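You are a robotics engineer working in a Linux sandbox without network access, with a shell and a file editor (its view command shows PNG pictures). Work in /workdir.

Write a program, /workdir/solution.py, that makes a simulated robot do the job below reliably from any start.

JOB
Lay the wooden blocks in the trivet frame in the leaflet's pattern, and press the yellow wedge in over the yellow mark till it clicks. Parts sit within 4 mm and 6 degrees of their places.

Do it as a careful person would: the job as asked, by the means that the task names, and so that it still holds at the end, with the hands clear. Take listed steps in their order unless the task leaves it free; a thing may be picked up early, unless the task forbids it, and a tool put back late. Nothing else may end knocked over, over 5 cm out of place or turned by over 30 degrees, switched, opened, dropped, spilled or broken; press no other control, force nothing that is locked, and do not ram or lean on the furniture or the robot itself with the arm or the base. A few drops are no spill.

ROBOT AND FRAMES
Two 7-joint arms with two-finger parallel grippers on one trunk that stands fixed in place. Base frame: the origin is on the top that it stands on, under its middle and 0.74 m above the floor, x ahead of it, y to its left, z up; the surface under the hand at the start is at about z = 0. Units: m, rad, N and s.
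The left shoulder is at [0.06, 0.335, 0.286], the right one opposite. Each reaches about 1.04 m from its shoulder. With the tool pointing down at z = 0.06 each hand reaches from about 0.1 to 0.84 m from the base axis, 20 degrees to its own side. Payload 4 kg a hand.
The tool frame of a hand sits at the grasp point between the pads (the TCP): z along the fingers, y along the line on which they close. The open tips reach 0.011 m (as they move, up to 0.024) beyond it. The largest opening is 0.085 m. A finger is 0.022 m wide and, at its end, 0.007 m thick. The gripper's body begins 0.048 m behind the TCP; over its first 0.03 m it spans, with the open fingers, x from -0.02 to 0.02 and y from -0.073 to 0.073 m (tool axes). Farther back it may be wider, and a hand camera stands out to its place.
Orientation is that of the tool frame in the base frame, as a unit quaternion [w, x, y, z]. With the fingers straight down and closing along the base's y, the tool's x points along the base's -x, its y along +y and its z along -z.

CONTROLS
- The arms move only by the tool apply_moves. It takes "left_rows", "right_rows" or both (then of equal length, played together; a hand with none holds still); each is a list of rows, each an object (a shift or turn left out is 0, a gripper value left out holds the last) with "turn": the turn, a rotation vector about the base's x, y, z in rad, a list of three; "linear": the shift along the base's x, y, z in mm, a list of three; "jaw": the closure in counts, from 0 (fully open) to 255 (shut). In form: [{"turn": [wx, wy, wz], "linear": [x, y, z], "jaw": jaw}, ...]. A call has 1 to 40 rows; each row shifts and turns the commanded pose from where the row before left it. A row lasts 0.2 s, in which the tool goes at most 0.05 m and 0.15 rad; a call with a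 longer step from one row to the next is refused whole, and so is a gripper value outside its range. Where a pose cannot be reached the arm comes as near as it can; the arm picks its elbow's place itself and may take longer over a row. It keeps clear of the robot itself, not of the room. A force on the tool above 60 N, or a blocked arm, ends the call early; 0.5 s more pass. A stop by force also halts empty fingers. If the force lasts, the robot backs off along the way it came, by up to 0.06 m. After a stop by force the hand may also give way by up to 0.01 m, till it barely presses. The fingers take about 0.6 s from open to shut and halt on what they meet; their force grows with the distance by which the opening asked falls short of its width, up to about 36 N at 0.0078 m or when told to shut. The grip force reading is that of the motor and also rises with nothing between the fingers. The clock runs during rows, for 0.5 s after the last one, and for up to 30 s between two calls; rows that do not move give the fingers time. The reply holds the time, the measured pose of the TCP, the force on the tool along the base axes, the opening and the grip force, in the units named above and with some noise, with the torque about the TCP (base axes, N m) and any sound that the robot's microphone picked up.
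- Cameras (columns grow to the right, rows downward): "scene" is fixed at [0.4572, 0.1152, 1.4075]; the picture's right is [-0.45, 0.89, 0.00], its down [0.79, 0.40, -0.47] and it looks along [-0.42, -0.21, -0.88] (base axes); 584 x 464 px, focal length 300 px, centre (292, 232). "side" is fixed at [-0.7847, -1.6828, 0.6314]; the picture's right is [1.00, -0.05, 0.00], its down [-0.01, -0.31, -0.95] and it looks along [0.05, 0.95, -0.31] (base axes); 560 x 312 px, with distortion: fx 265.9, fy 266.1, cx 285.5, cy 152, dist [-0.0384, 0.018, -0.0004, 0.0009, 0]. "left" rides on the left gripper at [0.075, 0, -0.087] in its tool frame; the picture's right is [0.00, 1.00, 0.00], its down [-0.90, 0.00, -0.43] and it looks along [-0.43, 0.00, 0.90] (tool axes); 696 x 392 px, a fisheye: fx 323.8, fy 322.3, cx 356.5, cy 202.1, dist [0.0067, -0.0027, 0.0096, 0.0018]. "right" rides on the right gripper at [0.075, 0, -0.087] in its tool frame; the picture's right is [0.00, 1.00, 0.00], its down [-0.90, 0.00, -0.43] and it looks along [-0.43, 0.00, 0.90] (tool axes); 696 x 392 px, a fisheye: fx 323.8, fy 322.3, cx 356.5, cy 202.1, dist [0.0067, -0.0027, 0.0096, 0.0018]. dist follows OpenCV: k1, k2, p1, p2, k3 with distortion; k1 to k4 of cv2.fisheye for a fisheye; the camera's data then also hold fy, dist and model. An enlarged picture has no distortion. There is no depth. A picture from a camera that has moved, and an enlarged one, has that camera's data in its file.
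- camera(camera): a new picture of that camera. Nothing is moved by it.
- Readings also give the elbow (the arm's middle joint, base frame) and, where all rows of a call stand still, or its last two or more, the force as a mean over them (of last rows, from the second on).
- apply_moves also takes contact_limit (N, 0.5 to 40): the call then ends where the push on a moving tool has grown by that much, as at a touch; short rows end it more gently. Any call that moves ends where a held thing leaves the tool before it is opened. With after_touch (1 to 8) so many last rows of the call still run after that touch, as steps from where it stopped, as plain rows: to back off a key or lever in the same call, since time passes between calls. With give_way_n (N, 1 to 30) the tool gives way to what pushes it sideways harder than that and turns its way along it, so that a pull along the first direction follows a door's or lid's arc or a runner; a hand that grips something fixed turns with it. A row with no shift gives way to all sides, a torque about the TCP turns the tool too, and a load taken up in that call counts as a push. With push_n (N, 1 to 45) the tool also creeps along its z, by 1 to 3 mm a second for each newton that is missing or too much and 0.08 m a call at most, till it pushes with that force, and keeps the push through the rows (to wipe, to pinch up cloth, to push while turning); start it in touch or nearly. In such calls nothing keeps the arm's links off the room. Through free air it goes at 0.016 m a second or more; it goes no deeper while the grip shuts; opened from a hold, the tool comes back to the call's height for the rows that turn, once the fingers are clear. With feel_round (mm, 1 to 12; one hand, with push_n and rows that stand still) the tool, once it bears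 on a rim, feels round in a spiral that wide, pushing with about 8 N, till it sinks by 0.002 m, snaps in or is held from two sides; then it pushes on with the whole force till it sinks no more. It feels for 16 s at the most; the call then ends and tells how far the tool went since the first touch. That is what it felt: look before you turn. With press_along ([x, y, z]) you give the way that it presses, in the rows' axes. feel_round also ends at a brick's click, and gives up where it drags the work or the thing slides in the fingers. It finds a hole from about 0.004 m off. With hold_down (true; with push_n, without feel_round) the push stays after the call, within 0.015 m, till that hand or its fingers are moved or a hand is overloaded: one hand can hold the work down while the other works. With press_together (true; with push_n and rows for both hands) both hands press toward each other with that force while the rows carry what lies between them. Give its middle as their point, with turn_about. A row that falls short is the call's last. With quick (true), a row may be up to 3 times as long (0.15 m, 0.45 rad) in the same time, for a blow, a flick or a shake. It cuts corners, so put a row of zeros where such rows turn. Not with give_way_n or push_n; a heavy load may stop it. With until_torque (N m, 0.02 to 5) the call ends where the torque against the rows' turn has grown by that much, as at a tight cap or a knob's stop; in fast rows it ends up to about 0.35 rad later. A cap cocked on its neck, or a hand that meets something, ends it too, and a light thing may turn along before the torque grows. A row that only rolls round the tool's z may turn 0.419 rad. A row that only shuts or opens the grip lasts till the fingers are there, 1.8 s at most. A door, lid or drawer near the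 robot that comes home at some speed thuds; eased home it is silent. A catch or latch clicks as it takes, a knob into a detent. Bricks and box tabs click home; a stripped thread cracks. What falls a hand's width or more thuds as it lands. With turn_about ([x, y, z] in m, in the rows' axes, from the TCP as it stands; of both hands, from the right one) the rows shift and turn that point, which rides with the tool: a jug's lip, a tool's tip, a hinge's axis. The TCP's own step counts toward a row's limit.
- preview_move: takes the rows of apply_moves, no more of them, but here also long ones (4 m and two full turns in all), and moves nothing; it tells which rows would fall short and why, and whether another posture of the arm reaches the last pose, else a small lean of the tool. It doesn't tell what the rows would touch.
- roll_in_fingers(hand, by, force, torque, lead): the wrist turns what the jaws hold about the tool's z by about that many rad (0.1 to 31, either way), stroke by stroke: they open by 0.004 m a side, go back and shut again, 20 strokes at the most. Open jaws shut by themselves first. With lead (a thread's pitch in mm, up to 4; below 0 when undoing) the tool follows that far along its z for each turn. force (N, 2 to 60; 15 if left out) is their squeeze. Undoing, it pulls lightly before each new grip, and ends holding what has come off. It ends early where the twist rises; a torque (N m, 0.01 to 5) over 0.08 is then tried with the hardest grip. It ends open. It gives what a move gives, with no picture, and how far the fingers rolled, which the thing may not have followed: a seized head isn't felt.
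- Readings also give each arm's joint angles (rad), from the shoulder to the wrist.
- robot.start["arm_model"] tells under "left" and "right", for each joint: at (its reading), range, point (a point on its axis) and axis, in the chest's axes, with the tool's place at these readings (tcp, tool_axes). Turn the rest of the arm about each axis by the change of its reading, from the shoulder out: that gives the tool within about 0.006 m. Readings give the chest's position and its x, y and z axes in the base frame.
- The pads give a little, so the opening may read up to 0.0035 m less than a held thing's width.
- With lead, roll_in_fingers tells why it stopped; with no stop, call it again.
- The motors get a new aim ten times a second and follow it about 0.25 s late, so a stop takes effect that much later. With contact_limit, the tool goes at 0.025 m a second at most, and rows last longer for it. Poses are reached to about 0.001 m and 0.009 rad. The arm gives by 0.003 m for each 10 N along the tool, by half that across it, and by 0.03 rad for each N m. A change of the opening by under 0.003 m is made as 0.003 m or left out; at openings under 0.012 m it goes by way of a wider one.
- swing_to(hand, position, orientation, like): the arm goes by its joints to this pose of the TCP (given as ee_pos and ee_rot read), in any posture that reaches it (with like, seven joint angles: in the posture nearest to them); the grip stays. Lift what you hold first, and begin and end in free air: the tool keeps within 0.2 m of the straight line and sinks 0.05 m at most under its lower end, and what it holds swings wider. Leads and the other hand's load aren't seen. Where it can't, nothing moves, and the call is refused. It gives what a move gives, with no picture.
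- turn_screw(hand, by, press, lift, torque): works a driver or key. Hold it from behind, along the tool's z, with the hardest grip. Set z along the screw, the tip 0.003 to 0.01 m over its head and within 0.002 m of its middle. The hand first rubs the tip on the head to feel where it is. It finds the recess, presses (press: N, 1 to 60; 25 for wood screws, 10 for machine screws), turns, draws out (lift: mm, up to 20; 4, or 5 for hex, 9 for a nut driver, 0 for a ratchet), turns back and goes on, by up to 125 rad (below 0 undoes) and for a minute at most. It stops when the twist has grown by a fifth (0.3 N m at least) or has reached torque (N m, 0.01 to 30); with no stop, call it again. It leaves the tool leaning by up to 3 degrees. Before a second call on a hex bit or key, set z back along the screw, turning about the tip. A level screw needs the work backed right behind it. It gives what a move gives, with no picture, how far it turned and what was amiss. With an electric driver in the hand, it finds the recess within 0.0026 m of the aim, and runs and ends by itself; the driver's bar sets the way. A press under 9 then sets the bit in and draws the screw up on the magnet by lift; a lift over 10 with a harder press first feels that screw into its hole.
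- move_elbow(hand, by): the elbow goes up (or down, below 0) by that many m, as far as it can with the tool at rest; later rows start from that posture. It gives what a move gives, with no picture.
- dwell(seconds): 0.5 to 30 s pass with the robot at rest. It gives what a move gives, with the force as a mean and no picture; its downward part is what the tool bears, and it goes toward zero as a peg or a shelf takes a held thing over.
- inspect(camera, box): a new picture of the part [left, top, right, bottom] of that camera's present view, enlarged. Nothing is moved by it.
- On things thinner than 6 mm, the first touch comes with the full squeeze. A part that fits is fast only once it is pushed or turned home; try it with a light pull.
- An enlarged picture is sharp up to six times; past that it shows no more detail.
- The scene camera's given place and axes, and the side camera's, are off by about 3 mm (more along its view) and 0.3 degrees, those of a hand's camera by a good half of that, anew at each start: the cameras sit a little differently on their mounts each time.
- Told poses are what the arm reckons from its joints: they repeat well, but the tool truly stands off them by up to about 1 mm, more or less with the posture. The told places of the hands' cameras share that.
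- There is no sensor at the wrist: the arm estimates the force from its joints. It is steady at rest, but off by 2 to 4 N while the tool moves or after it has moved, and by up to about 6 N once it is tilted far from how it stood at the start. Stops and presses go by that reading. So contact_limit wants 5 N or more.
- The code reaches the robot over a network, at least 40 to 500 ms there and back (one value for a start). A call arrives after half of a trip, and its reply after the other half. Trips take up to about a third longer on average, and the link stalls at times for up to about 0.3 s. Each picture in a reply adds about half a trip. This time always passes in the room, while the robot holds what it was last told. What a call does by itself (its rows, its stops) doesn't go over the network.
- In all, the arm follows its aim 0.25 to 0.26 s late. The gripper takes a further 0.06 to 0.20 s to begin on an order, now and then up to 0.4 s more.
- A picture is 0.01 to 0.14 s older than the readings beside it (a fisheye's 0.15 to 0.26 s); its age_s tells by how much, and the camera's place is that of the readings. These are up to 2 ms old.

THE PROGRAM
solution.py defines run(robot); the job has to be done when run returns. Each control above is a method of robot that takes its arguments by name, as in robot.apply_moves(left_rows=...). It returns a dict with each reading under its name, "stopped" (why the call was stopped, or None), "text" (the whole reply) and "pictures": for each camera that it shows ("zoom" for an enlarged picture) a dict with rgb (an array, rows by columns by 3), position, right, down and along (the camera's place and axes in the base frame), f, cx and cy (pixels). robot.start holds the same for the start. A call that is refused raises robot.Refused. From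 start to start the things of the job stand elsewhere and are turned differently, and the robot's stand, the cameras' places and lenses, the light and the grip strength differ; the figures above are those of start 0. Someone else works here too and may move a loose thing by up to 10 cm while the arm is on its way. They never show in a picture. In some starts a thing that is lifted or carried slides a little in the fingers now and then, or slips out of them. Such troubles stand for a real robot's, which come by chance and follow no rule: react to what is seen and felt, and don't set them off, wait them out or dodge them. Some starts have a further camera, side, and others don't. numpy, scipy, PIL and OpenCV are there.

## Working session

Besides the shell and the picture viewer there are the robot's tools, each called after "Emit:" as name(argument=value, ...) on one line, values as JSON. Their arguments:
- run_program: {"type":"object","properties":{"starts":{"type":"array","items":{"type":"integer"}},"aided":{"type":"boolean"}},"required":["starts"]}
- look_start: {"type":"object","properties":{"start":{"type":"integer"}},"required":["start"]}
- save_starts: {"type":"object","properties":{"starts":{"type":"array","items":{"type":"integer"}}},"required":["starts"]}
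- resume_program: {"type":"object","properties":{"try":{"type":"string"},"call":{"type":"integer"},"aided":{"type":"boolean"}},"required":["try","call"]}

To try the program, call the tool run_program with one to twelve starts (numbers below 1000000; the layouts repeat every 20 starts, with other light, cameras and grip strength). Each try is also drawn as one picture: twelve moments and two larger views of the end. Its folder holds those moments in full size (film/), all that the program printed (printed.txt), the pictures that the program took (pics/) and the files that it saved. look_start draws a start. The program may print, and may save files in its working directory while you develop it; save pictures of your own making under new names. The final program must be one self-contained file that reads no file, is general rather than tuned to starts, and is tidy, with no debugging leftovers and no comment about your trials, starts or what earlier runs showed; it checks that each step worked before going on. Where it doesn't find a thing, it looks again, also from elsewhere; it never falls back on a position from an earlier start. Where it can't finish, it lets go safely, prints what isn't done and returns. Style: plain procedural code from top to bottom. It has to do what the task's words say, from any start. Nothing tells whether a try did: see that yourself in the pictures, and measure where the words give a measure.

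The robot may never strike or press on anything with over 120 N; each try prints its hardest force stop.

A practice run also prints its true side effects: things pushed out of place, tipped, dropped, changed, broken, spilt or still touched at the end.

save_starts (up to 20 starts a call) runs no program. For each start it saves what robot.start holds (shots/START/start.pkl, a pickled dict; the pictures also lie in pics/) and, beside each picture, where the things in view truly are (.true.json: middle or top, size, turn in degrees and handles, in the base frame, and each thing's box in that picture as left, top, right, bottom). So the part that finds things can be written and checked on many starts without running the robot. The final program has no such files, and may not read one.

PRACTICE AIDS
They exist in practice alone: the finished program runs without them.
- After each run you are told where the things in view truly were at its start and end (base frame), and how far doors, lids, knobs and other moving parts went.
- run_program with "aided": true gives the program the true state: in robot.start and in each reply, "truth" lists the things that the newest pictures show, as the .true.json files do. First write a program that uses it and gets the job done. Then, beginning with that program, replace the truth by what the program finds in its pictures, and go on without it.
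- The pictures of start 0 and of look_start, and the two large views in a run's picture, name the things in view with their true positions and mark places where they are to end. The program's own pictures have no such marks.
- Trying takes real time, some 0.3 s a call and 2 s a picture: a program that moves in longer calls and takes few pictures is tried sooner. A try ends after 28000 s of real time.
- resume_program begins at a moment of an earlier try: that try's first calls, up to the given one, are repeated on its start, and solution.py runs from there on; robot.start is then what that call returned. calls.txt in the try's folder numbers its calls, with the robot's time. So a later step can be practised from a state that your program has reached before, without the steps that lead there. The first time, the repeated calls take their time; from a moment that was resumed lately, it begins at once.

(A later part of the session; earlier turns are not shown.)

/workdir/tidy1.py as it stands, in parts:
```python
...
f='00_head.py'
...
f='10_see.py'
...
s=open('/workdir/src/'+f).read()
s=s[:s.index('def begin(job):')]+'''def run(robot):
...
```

```bash
cd /workdir; grep -c "out of reach" runs/02[0-8]_start*/log.txt | grep -v ":0"; grep -B2 -A2 "out of reach" runs/024_start82/log.txt | cut -c1-170; grep -B3 -m1 "out of reach" runs/020_start*/log.txt | cut -c1-170
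```

```text
runs/020_start46/log.txt:81
runs/020_start65/log.txt:13
runs/020_start79/log.txt:1
runs/024_start82/log.txt:2
801 p95 frame 0.756 [0.307 -0.225 -0.055] [-0.001 0.031 -0.040]
801 p95 slot 0.935 [0.1 0.8 3.5] [3.2 -0.3 -0.3]
806 p95 reply right None ['right hand out of reach, approached as far as the arm can: row 13 (row 13: joint 4 at its end (1 is at the shoulder); short by 0.008 m and 0.12
807 p95 reply right None ['right hand out of reach, approached as far as the arm can: row 3 (row 3: joint 4 at its end (1 is at the shoulder); short by 0.006 m and 0.017 
807 p95 push False [1.4 5.6 15.0] 0
812 p96 frame 0.82 [-0.081 -0.019 -0.005] [-0.011 0.011 -0.120]
runs/020_start46/log.txt-896 p107 push True [-0.168 -0.645 0.080] 0
runs/020_start46/log.txt-899 p108 frame 0.801 [-0.696 0.780 0.015] [-0.029 -0.054 -0.096]
runs/020_start46/log.txt-899 p108 slot 0.633 [0.784 0.394 -0.416] [0.4 -5.5] -1
runs/020_start46/log.txt:905 p108 reply left None ['left hand out of reach, approached as far as the arm can: row 13 (row 13: joint 4 at its end (1 is at the shoulder); s
--
runs/020_start65/log.txt-1555 p200 noroute left [0.233 -0.198 0.101] [0.310 0.460 0.310]
runs/020_start65/log.txt-1579 p207 survey 7 2 [0.284 -0.130 0.017]
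runs/020_start65/log.txt-1579 p207 state 13 1578.60
runs/020_start65/log.txt:1598 p207 reply right None ['right hand out of reach, approached as far as the arm can: row 4 (row 4: joint 4 at its end (1 is at the shoulder); 
--
runs/020_start79/log.txt-1182 p171 state 14 1181.80
runs/020_start79/log.txt-1219 p172 frame 0.849 [0.386 -0.125 0.040] [0.001 0.003 0.045]
runs/020_start79/log.txt-1219 p172 slot 0.952 [-0.5 -1.1 2.5] [-3.4 1.6 0.0]
runs/020_start79/log.txt:1225 p172 reply right None ['right hand out of reach, approached as far as the arm can: row 4 (row 4: joint 4, 7 at its end (1 is at the shoulder
```

```bash
cd /workdir; cp -r src src_bak_029; cp solution.py /workdir/src_bak_029/final_solution.py; md5sum solution.py
```

```text
271d7d1c36a8ac9d3a7ac3316494d17f  solution.py
```

Emit:
run_program(starts=[160,161,162,163,164,165,166,167,168,169], aided=false)

```text
start 160: the program ran to its end; ended at 717 s after 430 calls; force stops 0; side effects: none; picture: runs/029_start160/film.png
truly, at the start (base frame, m): trivet frame middle [0.267, -0.024, 0.017], turned -7.0 degrees; long walnut block middle [0.252, -0.417, 0.021], turned -150.0 degrees; long maple block middle [0.356, -0.156, 0.021], turned -95.0 degrees; long cherry block middle [0.453, -0.32, 0.021], turned -66.0 degrees; square maple block middle [0.217, 0.33, 0.021], turned 62.0 degrees; long cherry block middle [0.344, 0.323, 0.021], turned 168.0 degrees; long walnut block middle [0.339, -0.239, 0.021], turned 48.0 degrees; square maple block middle [0.264, -0.247, 0.021], turned -163.0 degrees; square cherry block middle [0.286, 0.148, 0.021], turned -165.0 degrees; long walnut block middle [0.136, 0.24, 0.011], turned -13.0 degrees; long maple block middle [0.387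, -0.397, 0.021], turned -28.0 degrees; square cherry block middle [0.3, 0.26, 0.021], turned -94.0 degrees; long maple block middle [0.489, 0.063, 0.021], turned 96.0 degrees; long cherry block middle [0.424, 0.028, 0.021], turned -111.0 degrees; long walnut block middle [0.171, -0.304, 0.017], turned 16.0 degrees; locking wedge middle [0.43, -0.097, 0.017], turned 30.0 degrees
truly, at the end (base frame, m): trivet frame middle [0.267, -0.024, 0.017], turned -7.0 degrees; long walnut block middle [0.291, -0.011, 0.028], turned 173.0 degrees; long maple block middle [0.287, -0.041, 0.028], turned 173.0 degrees; long cherry block middle [0.231, -0.004, 0.027], turned -7.0 degrees; square maple block middle [0.335, -0.016, 0.029], turned -7.0 degrees; long cherry block middle [0.254, -0.067, 0.028], turned 173.0 degrees; long walnut block middle [0.205, 0.029, 0.027], turned -7.0 degrees; square maple block middle [0.187, 0.002, 0.027], turned 173.0 degrees; square cherry block middle [0.332, -0.046, 0.029], turned 173.0 degrees; long walnut block middle [0.228, -0.033, 0.027], turned 173.0 degrees; long maple block middle [0.194, -0.061, 0.027], turned -7.0 degrees; square cherry block middle [0.183, -0.028, 0.027], turned -97.0 degrees; long maple block middle [0.265, 0.022, 0.028], turned 173.0 degrees; long cherry block middle [0.324, 0.015, 0.029], turned 173.0 degrees; long walnut block middle [0.313, -0.074, 0.029], turned -7.0 degrees; locking wedge middle [0.356, -0.035, 0.029], turned 173.0 degrees

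start 161: the program ran to its end; ended at 1002 s after 484 calls; force stops 0; side effects: none; picture: runs/029_start161/film.png
truly, at the start (base frame, m): trivet frame middle [0.266, -0.014, 0.017], turned 2.0 degrees; long walnut block middle [0.406, -0.363, 0.021], turned -18.0 degrees; long maple block middle [0.365, -0.22, 0.021], turned -93.0 degrees; long cherry block middle [0.3, -0.22, 0.021], turned -91.0 degrees; square maple block middle [0.229, 0.287, 0.021], turned 14.0 degrees; long cherry block middle [0.385, 0.257, 0.021], turned -89.0 degrees; long walnut block middle [0.43, -0.22, 0.021], turned -84.0 degrees; square maple block middle [0.176, -0.343, 0.015], turned -19.0 degrees; square cherry block middle [0.3, 0.114, 0.021], turned -98.0 degrees; long walnut block middle [0.218, 0.203, 0.021], turned -141.0 degrees; long maple block middle [0.309, -0.372, 0.021], turned 19.0 degrees; square cherry block middle [0.284, 0.335, 0.021], turned 174.0 degrees; long maple block middle [0.365, 0.16, 0.021], turned -89.0 degrees; long cherry block middle [0.456, -0.132, 0.021], turned -137.0 degrees; long walnut block middle [0.189, -0.274, 0.02], turned -26.0 degrees; locking wedge middle [0.452, 0.018, 0.017], turned 135.0 degrees
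truly, at the end (base frame, m): trivet frame middle [0.266, -0.014, 0.017], turned 2.0 degrees; long walnut block middle [0.197, 0.029, 0.027], turned 2.0 degrees; long maple block middle [0.288, -0.027, 0.028], turned 2.0 degrees; long cherry block middle [0.26, -0.058, 0.028], turned -178.0 degrees; square maple block middle [0.183, -0.001, 0.027], turned -88.0 degrees; long cherry block middle [0.228, 0.0, 0.027], turned -178.0 degrees; long walnut block middle [0.288, 0.003, 0.028], turned 2.0 degrees; square maple block middle [0.333, 0.004, 0.029], turned -88.0 degrees; square cherry block middle [0.184, -0.031, 0.027], turned -88.0 degrees; long walnut block middle [0.229, -0.029, 0.027], turned -178.0 degrees; long maple block middle [0.256, 0.031, 0.028], turned 2.0 degrees; square cherry block middle [0.333, -0.026, 0.029], turned 92.0 degrees; long maple block middle [0.2, -0.062, 0.027], turned -178.0 degrees; long cherry block middle [0.317, 0.034, 0.029], turned -178.0 degrees; long walnut block middle [0.319, -0.056, 0.029], turned 2.0 degrees; locking wedge middle [0.356, -0.011, 0.029], turned -178.0 degrees

start 162: the program ran to its end; ended at 1070 s after 501 calls; force stops 0; side effects: none; picture: runs/029_start162/film.png
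truly, at the start (base frame, m): trivet frame middle [0.231, -0.196, 0.019], turned 114.0 degrees; long walnut block middle [0.338, -0.457, 0.021], turned 79.0 degrees; long maple block middle [0.415, -0.25, 0.021], turned -170.0 degrees; long cherry block middle [0.449, -0.39, 0.021], turned -161.0 degrees; square maple block middle [0.258, 0.311, 0.021], turned 85.0 degrees; long cherry block middle [0.396, 0.216, 0.021], turned 135.0 degrees; long walnut block middle [0.48, -0.093, 0.021], turned -49.0 degrees; square maple block middle [0.153, -0.383, 0.011], turned 155.0 degrees; square cherry block middle [0.301, 0.046, 0.021], turned -47.0 degrees; long walnut block middle [0.137, 0.167, 0.011], turned -84.0 degrees; long maple block middle [0.341, -0.372, 0.021], turned 124.0 degrees; square cherry block middle [0.298, 0.212, 0.021], turned -94.0 degrees; long maple block middle [0.398, 0.033, 0.021], turned 53.0 degrees; long cherry block middle [0.394, 0.115, 0.021], turned -122.0 degrees; long walnut block middle [0.207, -0.373, 0.021], turned -81.0 degrees; locking wedge middle [0.419, -0.078, 0.021], turned 0.0 degrees
truly, at the end (base frame, m): trivet frame middle [0.231, -0.196, 0.019], turned 114.0 degrees; long walnut block middle [0.208, -0.182, 0.029], turned 114.0 degrees; long maple block middle [0.235, -0.17, 0.029], turned 114.0 degrees; long cherry block middle [0.275, -0.185, 0.029], turned 114.0 degrees; square maple block middle [0.25, -0.278, 0.029], turned 114.0 degrees; long cherry block middle [0.168, -0.167, 0.029], turned 114.0 degrees; long walnut block middle [0.216, -0.276, 0.029], turned 114.0 degrees; square maple block middle [0.19, -0.141, 0.029], turned 24.0 degrees; square cherry block middle [0.277, -0.266, 0.029], turned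 -66.0 degrees; long walnut block middle [0.251, -0.131, 0.029], turned -66.0 degrees; long maple block middle [0.299, -0.24, 0.029], turned 114.0 degrees; square cherry block middle [0.217, -0.129, 0.029], turned -156.0 degrees; long maple block middle [0.192, -0.222, 0.029], turned -66.0 degrees; long cherry block middle [0.232, -0.237, 0.029], turned 114.0 degrees; long walnut block middle [0.259, -0.225, 0.029], turned -66.0 degrees; locking wedge middle [0.195, -0.114, 0.029], turned -66.0 degrees

start 163: the program ran to its end; ended at 829 s after 481 calls; force stops 0; side effects: none; picture: runs/029_start163/film.png
truly, at the start (base frame, m): trivet frame middle [0.285, 0.07, 0.019], turned -90.0 degrees; long walnut block middle [0.358, -0.285, 0.021], turned 77.0 degrees; long maple block middle [0.365, -0.12, 0.021], turned -93.0 degrees; long cherry block middle [0.309, -0.12, 0.021], turned -94.0 degrees; square maple block middle [0.145, 0.396, 0.011], turned 143.0 degrees; long cherry block middle [0.427, 0.382, 0.021], turned 39.0 degrees; long walnut block middle [0.449, -0.132, 0.021], turned 154.0 degrees; square maple block middle [0.259, -0.303, 0.021], turned -58.0 degrees; square cherry block middle [0.282, 0.307, 0.021], turned -37.0 degrees; long walnut block middle [0.173, 0.24, 0.016], turned -109.0 degrees; long maple block middle [0.435, -0.231, 0.021], turned 18.0 degrees; square cherry block middle [0.296, 0.386, 0.021], turned 79.0 degrees; long maple block middle [0.468, 0.249, 0.021], turned -2.0 degrees; long cherry block middle [0.419, 0.177, 0.021], turned -151.0 degrees; long walnut block middle [0.245, -0.131, 0.021], turned -97.0 degrees; locking wedge middle [0.449, 0.002, 0.017], turned -129.0 degrees
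truly, at the end (base frame, m): trivet frame middle [0.285, 0.07, 0.019], turned -90.0 degrees; long walnut block middle [0.271, 0.107, 0.029], turned 90.0 degrees; long maple block middle [0.331, 0.078, 0.029], turned -90.0 degrees; long cherry block middle [0.331, 0.018, 0.029], turned -90.0 degrees; square maple block middle [0.301, 0.003, 0.029], turned 90.0 degrees; long cherry block middle [0.301, 0.108, 0.029], turned -90.0 degrees; long walnut block middle [0.331, 0.137, 0.029], turned -90.0 degrees; square maple block middle [0.301, 0.153, 0.029], turned -90.0 degrees; square cherry block middle [0.271, 0.003, 0.029], turned -180.0 degrees; long walnut block middle [0.24, 0.018, 0.029], turned 90.0 degrees; long maple block middle [0.271, 0.048, 0.029], turned 90.0 degrees; square cherry block middle [0.271, 0.153, 0.029], turned -90.0 degrees; long maple block middle [0.241, 0.138, 0.029], turned -90.0 degrees; long cherry block middle [0.24, 0.078, 0.029], turned 90.0 degrees; long walnut block middle [0.301, 0.048, 0.029], turned -90.0 degrees; locking wedge middle [0.285, -0.02, 0.029], turned -90.0 degrees

start 164: the program ran to its end; ended at 739 s after 439 calls; force stops 0; side effects: none; picture: runs/029_start164/film.png
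truly, at the start (base frame, m): trivet frame middle [0.285, 0.07, 0.019], turned -90.0 degrees; long walnut block middle [0.421, -0.238, 0.021], turned 113.0 degrees; long maple block middle [0.48, 0.128, 0.021], turned 94.0 degrees; long cherry block middle [0.3, -0.12, 0.021], turned -91.0 degrees; square maple block middle [0.18, 0.23, 0.016], turned -59.0 degrees; long cherry block middle [0.378, 0.411, 0.021], turned 12.0 degrees; long walnut block middle [0.463, -0.132, 0.021], turned 157.0 degrees; square maple block middle [0.237, -0.19, 0.021], turned 77.0 degrees; square cherry block middle [0.314, 0.245, 0.021], turned 78.0 degrees; long walnut block middle [0.232, 0.289, 0.021], turned 176.0 degrees; long maple block middle [0.353, -0.313, 0.021], turned -1.0 degrees; square cherry block middle [0.289, 0.352, 0.021], turned -127.0 degrees; long maple block middle [0.411, 0.189, 0.021], turned 19.0 degrees; long cherry block middle [0.441, 0.246, 0.021], turned 173.0 degrees; long walnut block middle [0.15, -0.244, 0.011], turned 124.0 degrees; locking wedge middle [0.439, 0.011, 0.017], turned -110.0 degrees
truly, at the end (base frame, m): trivet frame middle [0.285, 0.07, 0.019], turned -90.0 degrees; long walnut block middle [0.301, 0.048, 0.029], turned 90.0 degrees; long maple block middle [0.271, 0.048, 0.029], turned 90.0 degrees; long cherry block middle [0.331, 0.018, 0.029], turned -90.0 degrees; square maple block middle [0.301, 0.153, 0.029], turned 0.0 degrees; long cherry block middle [0.241, 0.078, 0.029], turned -90.0 degrees; long walnut block middle [0.331, 0.138, 0.029], turned 90.0 degrees; square maple block middle [0.301, 0.003, 0.029], turned -180.0 degrees; square cherry block middle [0.271, 0.153, 0.029], turned 90.0 degrees; long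 walnut block middle [0.24, 0.018, 0.029], turned -90.0 degrees; long maple block middle [0.331, 0.078, 0.029], turned 90.0 degrees; square cherry block middle [0.271, 0.003, 0.029], turned -90.0 degrees; long maple block middle [0.241, 0.138, 0.029], turned 90.0 degrees; long cherry block middle [0.301, 0.108, 0.029], turned 90.0 degrees; long walnut block middle [0.271, 0.108, 0.029], turned 90.0 degrees; locking wedge middle [0.285, -0.02, 0.029], turned -90.0 degrees

start 165: the program ran to its end; ended at 882 s after 488 calls; force stops 0; side effects: none; picture: runs/029_start165/film.png
truly, at the start (base frame, m): trivet frame middle [0.285, -0.13, 0.019], turned -90.0 degrees; long walnut block middle [0.259, -0.516, 0.021], turned -124.0 degrees; long maple block middle [0.459, -0.206, 0.021], turned 90.0 degrees; long cherry block middle [0.296, -0.297, 0.021], turned -113.0 degrees; square maple block middle [0.147, 0.15, 0.011], turned -80.0 degrees; long cherry block middle [0.307, 0.239, 0.021], turned -38.0 degrees; long walnut block middle [0.384, -0.283, 0.021], turned -66.0 degrees; square maple block middle [0.159, -0.316, 0.011], turned 104.0 degrees; square cherry block middle [0.31, 0.037, 0.021], turned 76.0 degrees; long walnut block middle [0.222, 0.233, 0.021], turned -63.0 degrees; long maple block middle [0.394, -0.512, 0.021], turned -106.0 degrees; square cherry block middle [0.296, 0.088, 0.021], turned 1.0 degrees; long maple block middle [0.431, -0.021, 0.021], turned 12.0 degrees; long cherry block middle [0.395, 0.056, 0.021], turned 44.0 degrees; long walnut block middle [0.157, -0.457, 0.011], turned 144.0 degrees; locking wedge middle [0.451, -0.107, 0.017], turned -101.0 degrees
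truly, at the end (base frame, m): trivet frame middle [0.285, -0.13, 0.019], turned -90.0 degrees; long walnut block middle [0.301, -0.153, 0.029], turned -90.0 degrees; long maple block middle [0.331, -0.123, 0.029], turned 90.0 degrees; long cherry block middle [0.241, -0.122, 0.029], turned 90.0 degrees; square maple block middle [0.301, -0.047, 0.029], turned -90.0 degrees; long cherry block middle [0.301, -0.093, 0.029], turned -90.0 degrees; long walnut block middle [0.331, -0.063, 0.029], turned -90.0 degrees; square maple block middle [0.301, -0.198, 0.029], turned 90.0 degrees; square cherry block middle [0.271, -0.047, 0.029], turned 0.0 degrees; long walnut block middle [0.271, -0.092, 0.029], turned -90.0 degrees; long maple block middle [0.271, -0.152, 0.029], turned -90.0 degrees; square cherry block middle [0.271, -0.197, 0.029], turned -91.0 degrees; long maple block middle [0.24, -0.062, 0.029], turned -90.0 degrees; long cherry block middle [0.331, -0.183, 0.029], turned 90.0 degrees; long walnut block middle [0.24, -0.182, 0.029], turned -90.0 degrees; locking wedge middle [0.285, -0.22, 0.029], turned -90.0 degrees

start 166: the program ran to its end; ended at 1046 s after 501 calls; force stops 0; side effects: none; picture: runs/029_start166/film.png
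truly, at the start (base frame, m): trivet frame middle [0.28, 0.131, 0.019], turned -88.0 degrees; long walnut block middle [0.358, -0.196, 0.021], turned -123.0 degrees; long maple block middle [0.367, -0.055, 0.021], turned -91.0 degrees; long cherry block middle [0.289, -0.071, 0.021], turned 169.0 degrees; square maple block middle [0.196, 0.501, 0.021], turned 117.0 degrees; long cherry block middle [0.42, 0.481, 0.021], turned 64.0 degrees; long walnut block middle [0.432, -0.053, 0.021], turned -82.0 degrees; square maple block middle [0.244, -0.219, 0.021], turned -153.0 degrees; square cherry block middle [0.283, 0.363, 0.021], turned -24.0 degrees; long walnut block middle [0.251, 0.495, 0.021], turned -95.0 degrees; long maple block middle [0.435, -0.2, 0.021], turned 173.0 degrees; square cherry block middle [0.284, 0.422, 0.021], turned -92.0 degrees; long maple block middle [0.431, 0.223, 0.021], turned 158.0 degrees; long cherry block middle [0.463, 0.349, 0.021], turned 0.0 degrees; long walnut block middle [0.172, -0.096, 0.016], turned -18.0 degrees; locking wedge middle [0.485, -0.032, 0.017], turned 10.0 degrees
truly, at the end (base frame, m): trivet frame middle [0.28, 0.131, 0.019], turned -88.0 degrees; long walnut block middle [0.323, 0.201, 0.029], turned -88.0 degrees; long maple block middle [0.325, 0.141, 0.029], turned -88.0 degrees; long cherry block middle [0.328, 0.08, 0.029], turned 92.0 degrees; square maple block middle [0.298, 0.065, 0.029], turned 2.0 degrees; long cherry block middle [0.294, 0.17, 0.029], turned 92.0 degrees; long walnut block middle [0.265, 0.168, 0.029], turned -88.0 degrees; square maple block middle [0.293, 0.214, 0.029], turned -88.0 degrees; square cherry block middle [0.269, 0.064, 0.029], turned -178.0 degrees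; long walnut block middle [0.297, 0.11, 0.029], turned 92.0 degrees; long maple block middle [0.267, 0.108, 0.029], turned -88.0 degrees; square cherry block middle [0.263, 0.213, 0.029], turned 2.0 degrees; long maple block middle [0.233, 0.197, 0.029], turned 92.0 degrees; long cherry block middle [0.235, 0.137, 0.029], turned -88.0 degrees; long walnut block middle [0.238, 0.077, 0.029], turned -88.0 degrees; locking wedge middle [0.284, 0.041, 0.029], turned 92.0 degrees

start 167: the program ran to its end; ended at 907 s after 427 calls; force stops 0; side effects: none; picture: runs/029_start167/film.png
truly, at the start (base frame, m): trivet frame middle [0.285, -0.03, 0.019], turned -90.0 degrees; long walnut block middle [0.391, -0.331, 0.021], turned 26.0 degrees; long maple block middle [0.435, -0.146, 0.021], turned -22.0 degrees; long cherry block middle [0.313, -0.21, 0.021], turned 57.0 degrees; square maple block middle [0.183, 0.261, 0.017], turned 102.0 degrees; long cherry block middle [0.422, 0.34, 0.021], turned -19.0 degrees; long walnut block middle [0.43, -0.22, 0.021], turned -84.0 degrees; square maple block middle [0.167, -0.237, 0.011], turned 115.0 degrees; square cherry block middle [0.289, 0.113, 0.021], turned 95.0 degrees; long walnut block middle [0.158, 0.169, 0.011], turned 129.0 degrees; long maple block middle [0.371, -0.41, 0.021], turned -136.0 degrees; square cherry block middle [0.286, 0.222, 0.021], turned 74.0 degrees; long maple block middle [0.437, 0.136, 0.021], turned 21.0 degrees; long cherry block middle [0.446, 0.076, 0.021], turned -7.0 degrees; long walnut block middle [0.21, -0.396, 0.021], turned 136.0 degrees; locking wedge middle [0.42, -0.03, 0.021], turned 0.0 degrees
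truly, at the end (base frame, m): trivet frame middle [0.285, -0.03, 0.019], turned -90.0 degrees; long walnut block middle [0.331, 0.037, 0.029], turned 90.0 degrees; long maple block middle [0.331, -0.023, 0.029], turned 90.0 degrees; long cherry block middle [0.331, -0.083, 0.029], turned 90.0 degrees; square maple block middle [0.301, -0.098, 0.029], turned -90.0 degrees; long cherry block middle [0.241, -0.023, 0.029], turned -90.0 degrees; long walnut block middle [0.301, -0.052, 0.029], turned -90.0 degrees; square maple block middle [0.301, 0.053, 0.029], turned -180.0 degrees; square cherry block middle [0.271, 0.053, 0.029], turned 90.0 degrees; long walnut block middle [0.271, 0.008, 0.029], turned 90.0 degrees; long maple block middle [0.271, -0.052, 0.029], turned -90.0 degrees; square cherry block middle [0.271, -0.098, 0.029], turned 0.0 degrees; long maple block middle [0.241, 0.037, 0.029], turned -90.0 degrees; long cherry block middle [0.301, 0.008, 0.029], turned -90.0 degrees; long walnut block middle [0.241, -0.083, 0.029], turned 90.0 degrees; locking wedge middle [0.285, -0.12, 0.029], turned -90.0 degrees

start 168: the program ran to its end; ended at 938 s after 466 calls; force stops 0; side effects: none; picture: runs/029_start168/film.png
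truly, at the start (base frame, m): trivet frame middle [0.26, -0.058, 0.019], turned -70.0 degrees; long walnut block middle [0.383, -0.406, 0.021], turned 24.0 degrees; long maple block middle [0.48, -0.13, 0.021], turned 53.0 degrees; long cherry block middle [0.464, -0.334, 0.021], turned -68.0 degrees; square maple block middle [0.231, 0.347, 0.021], turned 107.0 degrees; long cherry block middle [0.392, 0.273, 0.021], turned -89.0 degrees; long walnut block middle [0.373, -0.234, 0.021], turned 50.0 degrees; square maple block middle [0.143, -0.251, 0.011], turned -63.0 degrees; square cherry block middle [0.284, 0.321, 0.021], turned 157.0 degrees; long walnut block middle [0.143, 0.252, 0.011], turned 58.0 degrees; long maple block middle [0.295, -0.356, 0.021], turned -115.0 degrees; square cherry block middle [0.281, 0.215, 0.021], turned 41.0 degrees; long maple block middle [0.333, 0.134, 0.021], turned -125.0 degrees; long cherry block middle [0.481, 0.166, 0.021], turned -103.0 degrees; long walnut block middle [0.251, -0.254, 0.021], turned -54.0 degrees; locking wedge middle [0.422, 0.059, 0.017], turned -145.0 degrees
truly, at the end (base frame, m): trivet frame middle [0.26, -0.058, 0.019], turned -70.0 degrees; long walnut block middle [0.279, 0.021, 0.029], turned 110.0 degrees; long maple block middle [0.3, -0.035, 0.029], turned 110.0 degrees; long cherry block middle [0.321, -0.091, 0.029], turned -70.0 degrees; square maple block middle [0.246, 0.025, 0.029], turned 110.0 degrees; long cherry block middle [0.215, -0.067, 0.029], turned -70.0 degrees; long walnut block middle [0.283, -0.073, 0.029], turned -70.0 degrees; square maple block middle [0.298, -0.116, 0.029], turned -70.0 degrees; square cherry block middle [0.27, -0.126, 0.029], turned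 110.0 degrees; long walnut block middle [0.237, -0.123, 0.029], turned 111.0 degrees; long maple block middle [0.194, -0.01, 0.029], turned -69.0 degrees; square cherry block middle [0.218, 0.014, 0.029], turned -69.0 degrees; long maple block middle [0.255, -0.084, 0.029], turned 111.0 degrees; long cherry block middle [0.262, -0.017, 0.029], turned -69.0 degrees; long walnut block middle [0.234, -0.028, 0.029], turned -69.0 degrees; locking wedge middle [0.292, -0.142, 0.029], turned 110.0 degrees

start 169: the program ran to its end; ended at 786 s after 454 calls; force stops 0; side effects: none; picture: runs/029_start169/film.png
truly, at the start (base frame, m): trivet frame middle [0.265, 0.03, 0.017], turned 178.0 degrees; long walnut block middle [0.273, -0.368, 0.021], turned 26.0 degrees; long maple block middle [0.41, -0.14, 0.021], turned 93.0 degrees; long cherry block middle [0.3, -0.198, 0.021], turned -15.0 degrees; square maple block middle [0.144, 0.175, 0.011], turned 42.0 degrees; long cherry block middle [0.433, 0.24, 0.021], turned -19.0 degrees; long walnut block middle [0.388, -0.229, 0.021], turned 52.0 degrees; square maple block middle [0.199, -0.354, 0.021], turned 161.0 degrees; square cherry block middle [0.3, 0.16, 0.021], turned -89.0 degrees; long walnut block middle [0.15, 0.242, 0.011], turned 143.0 degrees; long maple block middle [0.432, -0.333, 0.021], turned 143.0 degrees; square cherry block middle [0.29, 0.317, 0.021], turned 35.0 degrees; long maple block middle [0.365, 0.16, 0.021], turned -89.0 degrees; long cherry block middle [0.44, 0.17, 0.021], turned -46.0 degrees; long walnut block middle [0.141, -0.241, 0.011], turned -52.0 degrees; locking wedge middle [0.441, 0.039, 0.017], turned -26.0 degrees
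truly, at the end (base frame, m): trivet frame middle [0.265, 0.03, 0.017], turned 178.0 degrees; long walnut block middle [0.303, 0.043, 0.028], turned 178.0 degrees; long maple block middle [0.243, 0.045, 0.028], turned -2.0 degrees; long cherry block middle [0.211, -0.014, 0.027], turned -2.0 degrees; square maple block middle [0.347, 0.012, 0.029], turned -2.0 degrees; long cherry block middle [0.302, 0.013, 0.028], turned -2.0 degrees; long walnut block middle [0.331, -0.018, 0.029], turned -2.0 degrees; square maple block middle [0.196, 0.017, 0.027], turned -91.0 degrees; square cherry block middle [0.348, 0.042, 0.029], turned -92.0 degrees; long walnut block middle [0.242, 0.015, 0.028], turned 178.0 degrees; long maple block middle [0.271, -0.016, 0.028], turned 178.0 degrees; square cherry block middle [0.198, 0.047, 0.027], turned -2.0 degrees; long maple block middle [0.334, 0.073, 0.029], turned -2.0 degrees; long cherry block middle [0.274, 0.074, 0.028], turned -2.0 degrees; long walnut block middle [0.213, 0.077, 0.027], turned -2.0 degrees; locking wedge middle [0.175, 0.033, 0.027], turned 178.0 degrees
```

```bash
cd /workdir; cat > chk.py <<'EOF'
import numpy as np, sys
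from scipy.optimize import linear_sum_assignment
ORDER="W M C m C W m c W M c M C W K".split()
PAT=["WMC","mCWm","cWMc","MCW"]
def slots():
    out=[]
    for r,row in enumerate(PAT):
        col=0
        for k in row:
            n=2 if k.isupper() else 1; out.append((k,-97.5+30*(col+n/2),60.5-30*(r+.5))); col+=n
    return out+[('K',90.25,0)]
def check(name,text):
    v=np.array(text.replace(';',' ').split(),float).reshape(16,4); f,p=v[0],v[1:]
    a=np.radians(f[3]); R=np.array([[np.cos(a),np.sin(a)],[-np.sin(a),np.cos(a)]]); q=(p[:,:2]-f[:2])@R.T; S=slots()
    d=np.array([[np.hypot(*(q[i]-s[1:])) if s[0]==ORDER[i] else 1e3 for s in S] for i in range(15)]); i,j=linear_sum_assignment(d)
    per=np.array([90 if k.islower() else 180 for k in ORDER]); t=abs((p[:,3]-f[3]+per/2)%per-per/2)
    A=np.c_[q,np.ones(15)]; z=p[:,2]-A@np.linalg.lstsq(A,p[:,2],rcond=None)[0]
    print(name,'worst offset %.1f mm, worst turn %.0f deg, height over frame middle %.0f..%.0f mm, off one plane %.1f mm'%(d[i,j].max(),t.max(),(p[:,2]-f[2]).min(),(p[:,2]-f[2]).max(),abs(z).max()))
for l in open(sys.argv[1]):
    if l.strip(): check(*l.split(':'))
EOF
cat > e029.txt <<'EOF'
160: 267 -24 17 -7; 291 -11 28 173; 287 -41 28 173; 231 -4 27 -7; 335 -16 29 -7; 254 -67 28 173; 205 29 27 -7; 187 2 27 173; 332 -46 29 173; 228 -33 27 173; 194 -61 27 -7; 183 -28 27 -97; 265 22 28 173; 324 15 29 173; 313 -74 29 -7; 356 -35 29 173
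161: 266 -14 17 2; 197 29 27 2; 288 -27 28 2; 260 -58 28 -178; 183 -1 27 -88; 228 0 27 -178; 288 3 28 2; 333 4 29 -88; 184 -31 27 -88; 229 -29 27 -178; 256 31 28 2; 333 -26 29 92; 200 -62 27 -178; 317 34 29 -178; 319 -56 29 2; 356 -11 29 -178
162: 231 -196 19 114; 208 -182 29 114; 235 -170 29 114; 275 -185 29 114; 250 -278 29 114; 168 -167 29 114; 216 -276 29 114; 190 -141 29 24; 277 -266 29 -66; 251 -131 29 -66; 299 -240 29 114; 217 -129 29 -156; 192 -222 29 -66; 232 -237 29 114; 259 -225 29 -66; 195 -114 29 -66
163: 285 70 19 -90; 271 107 29 90; 331 78 29 -90; 331 18 29 -90; 301 3 29 90; 301 108 29 -90; 331 137 29 -90; 301 153 29 -90; 271 3 29 -180; 240 18 29 90; 271 48 29 90; 271 153 29 -90; 241 138 29 -90; 240 78 29 90; 301 48 29 -90; 285 -20 29 -90
164: 285 70 19 -90; 301 48 29 90; 271 48 29 90; 331 18 29 -90; 301 153 29 0; 241 78 29 -90; 331 138 29 90; 301 3 29 -180; 271 153 29 90; 240 18 29 -90; 331 78 29 90; 271 3 29 -90; 241 138 29 90; 301 108 29 90; 271 108 29 90; 285 -20 29 -90
165: 285 -130 19 -90; 301 -153 29 -90; 331 -123 29 90; 241 -122 29 90; 301 -47 29 -90; 301 -93 29 -90; 331 -63 29 -90; 301 -198 29 90; 271 -47 29 0; 271 -92 29 -90; 271 -152 29 -90; 271 -197 29 -91; 240 -62 29 -90; 331 -183 29 90; 240 -182 29 -90; 285 -220 29 -90
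166: 280 131 19 -88; 323 201 29 -88; 325 141 29 -88; 328 80 29 92; 298 65 29 2; 294 170 29 92; 265 168 29 -88; 293 214 29 -88; 269 64 29 -178; 297 110 29 92; 267 108 29 -88; 263 213 29 2; 233 197 29 92; 235 137 29 -88; 238 77 29 -88; 284 41 29 92
167: 285 -30 19 -90; 331 37 29 90; 331 -23 29 90; 331 -83 29 90; 301 -98 29 -90; 241 -23 29 -90; 301 -52 29 -90; 301 53 29 -180; 271 53 29 90; 271 8 29 90; 271 -52 29 -90; 271 -98 29 0; 241 37 29 -90; 301 8 29 -90; 241 -83 29 90; 285 -120 29 -90
168: 260 -58 19 -70; 279 21 29 110; 300 -35 29 110; 321 -91 29 -70; 246 25 29 110; 215 -67 29 -70; 283 -73 29 -70; 298 -116 29 -70; 270 -126 29 110; 237 -123 29 111; 194 -10 29 -69; 218 14 29 -69; 255 -84 29 111; 262 -17 29 -69; 234 -28 29 -69; 292 -142 29 110
169: 265 30 17 178; 303 43 28 178; 243 45 28 -2; 211 -14 27 -2; 347 12 29 -2; 302 13 28 -2; 331 -18 29 -2; 196 17 27 -91; 348 42 29 -92; 242 15 28 178; 271 -16 28 178; 198 47 27 -2; 334 73 29 -2; 274 74 28 -2; 213 77 27 -2; 175 33 27 178
EOF
python chk.py e029.txt; ls runs/029_start162; tail -5 runs/029_start162/calls.txt; wc -c runs/029_start*/printed.txt; awk '{$1="";$2="";$3=""; print}' runs/029_start*/calls.txt | cut -c1-110 | sort | uniq -c | sort -rn | head -20
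```

```text
160 worst offset 1.2 mm, worst turn 0 deg, height over frame middle 10..12 mm, off one plane 0.4 mm
161 worst offset 1.2 mm, worst turn 0 deg, height over frame middle 10..12 mm, off one plane 0.4 mm
162 worst offset 1.3 mm, worst turn 0 deg, height over frame middle 10..10 mm, off one plane 0.0 mm
163 worst offset 0.7 mm, worst turn 0 deg, height over frame middle 10..10 mm, off one plane 0.0 mm
164 worst offset 0.7 mm, worst turn 0 deg, height over frame middle 10..10 mm, off one plane 0.0 mm
165 worst offset 0.7 mm, worst turn 1 deg, height over frame middle 10..10 mm, off one plane 0.0 mm
166 worst offset 1.5 mm, worst turn 0 deg, height over frame middle 10..10 mm, off one plane 0.0 mm
167 worst offset 0.7 mm, worst turn 0 deg, height over frame middle 10..10 mm, off one plane 0.0 mm
168 worst offset 1.4 mm, worst turn 1 deg, height over frame middle 10..10 mm, off one plane 0.0 mm
169 worst offset 1.3 mm, worst turn 1 deg, height over frame middle 10..12 mm, off one plane 0.4 mm
calls.txt
film
film.png
pics
printed.txt
solution.py
497 1055.3 s apply_moves
498 1057.6 s apply_moves
499 1062.2 s apply_moves
500 1063.9 s apply_moves
501 1069.6 s swing_to
0 runs/029_start160/printed.txt
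0 runs/029_start161/printed.txt
0 runs/029_start162/printed.txt
0 runs/029_start163/printed.txt
0 runs/029_start164/printed.txt
0 runs/029_start165/printed.txt
0 runs/029_start166/printed.txt
0 runs/029_start167/printed.txt
0 runs/029_start168/printed.txt
0 runs/029_start169/printed.txt
0 total
   3629    apply_moves
    585    camera
    404    inspect
     53    swing_to
```

View /workdir/runs/029_start162/film.png

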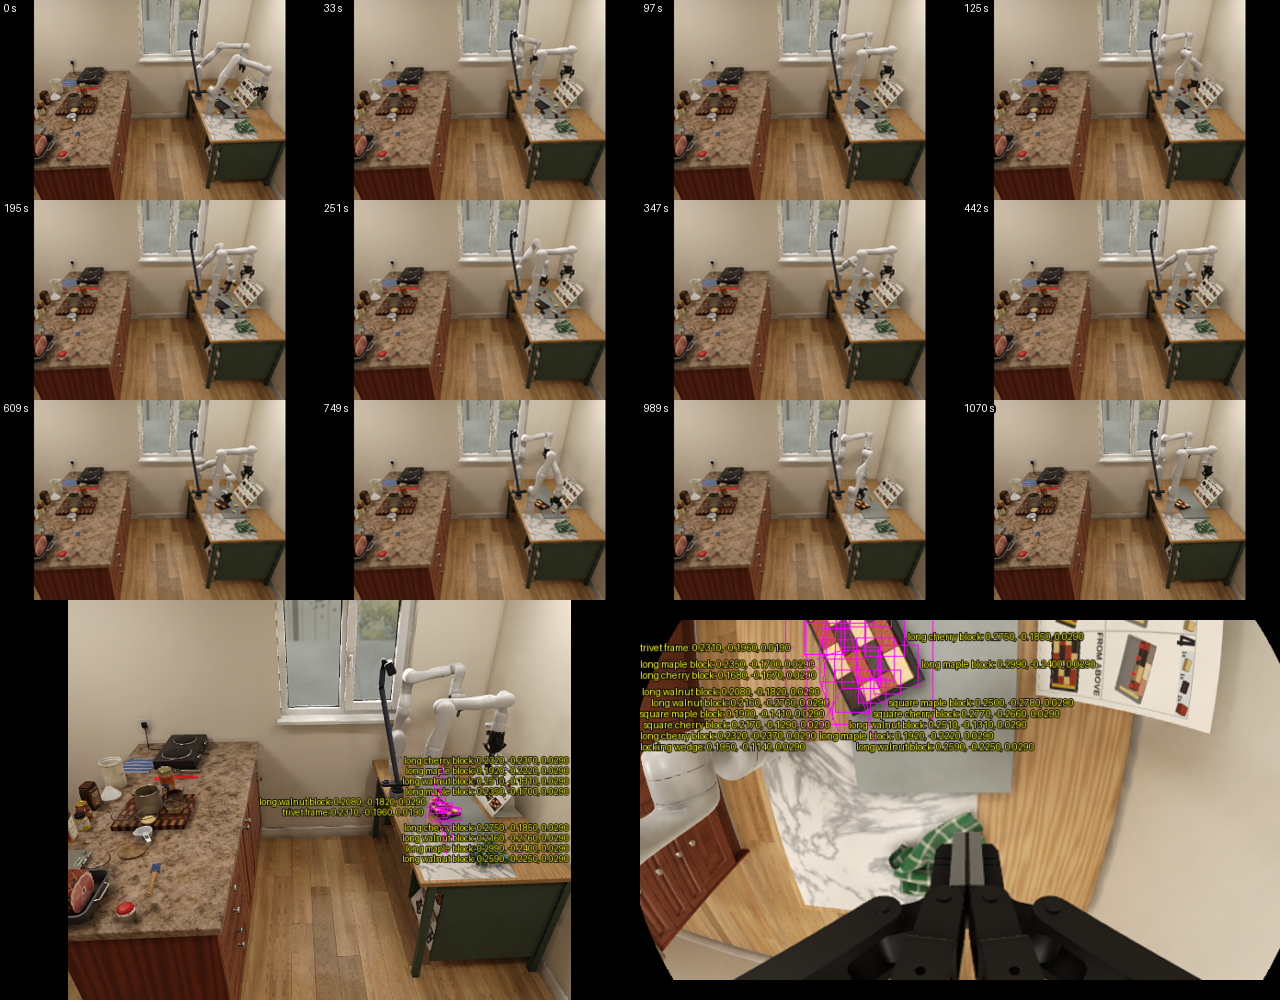

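```bash
cd /workdir && md5sum solution.py src_bak_029/final_solution.py && wc -l solution.py && python3 -m py_compile solution.py && echo compiled && grep -nE "open\(|truth|imwrite|pickle|np\.save|np\.load" solution.py | head; ls -d runs/029_* ; for d in runs/029_*; do echo "$d printed bytes: $(wc -c < $d/printed.txt)"; done
```

```text
271d7d1c36a8ac9d3a7ac3316494d17f  solution.py
271d7d1c36a8ac9d3a7ac3316494d17f  src_bak_029/final_solution.py
1552 solution.py
compiled
runs/029_start160
runs/029_start161
runs/029_start162
runs/029_start163
runs/029_start164
runs/029_start165
runs/029_start166
runs/029_start167
runs/029_start168
runs/029_start169
runs/029_start160 printed bytes: 0
runs/029_start161 printed bytes: 0
runs/029_start162 printed bytes: 0
runs/029_start163 printed bytes: 0
runs/029_start164 printed bytes: 0
runs/029_start165 printed bytes: 0
runs/029_start166 printed bytes: 0
runs/029_start167 printed bytes: 0
runs/029_start168 printed bytes: 0
runs/029_start169 printed bytes: 0
```

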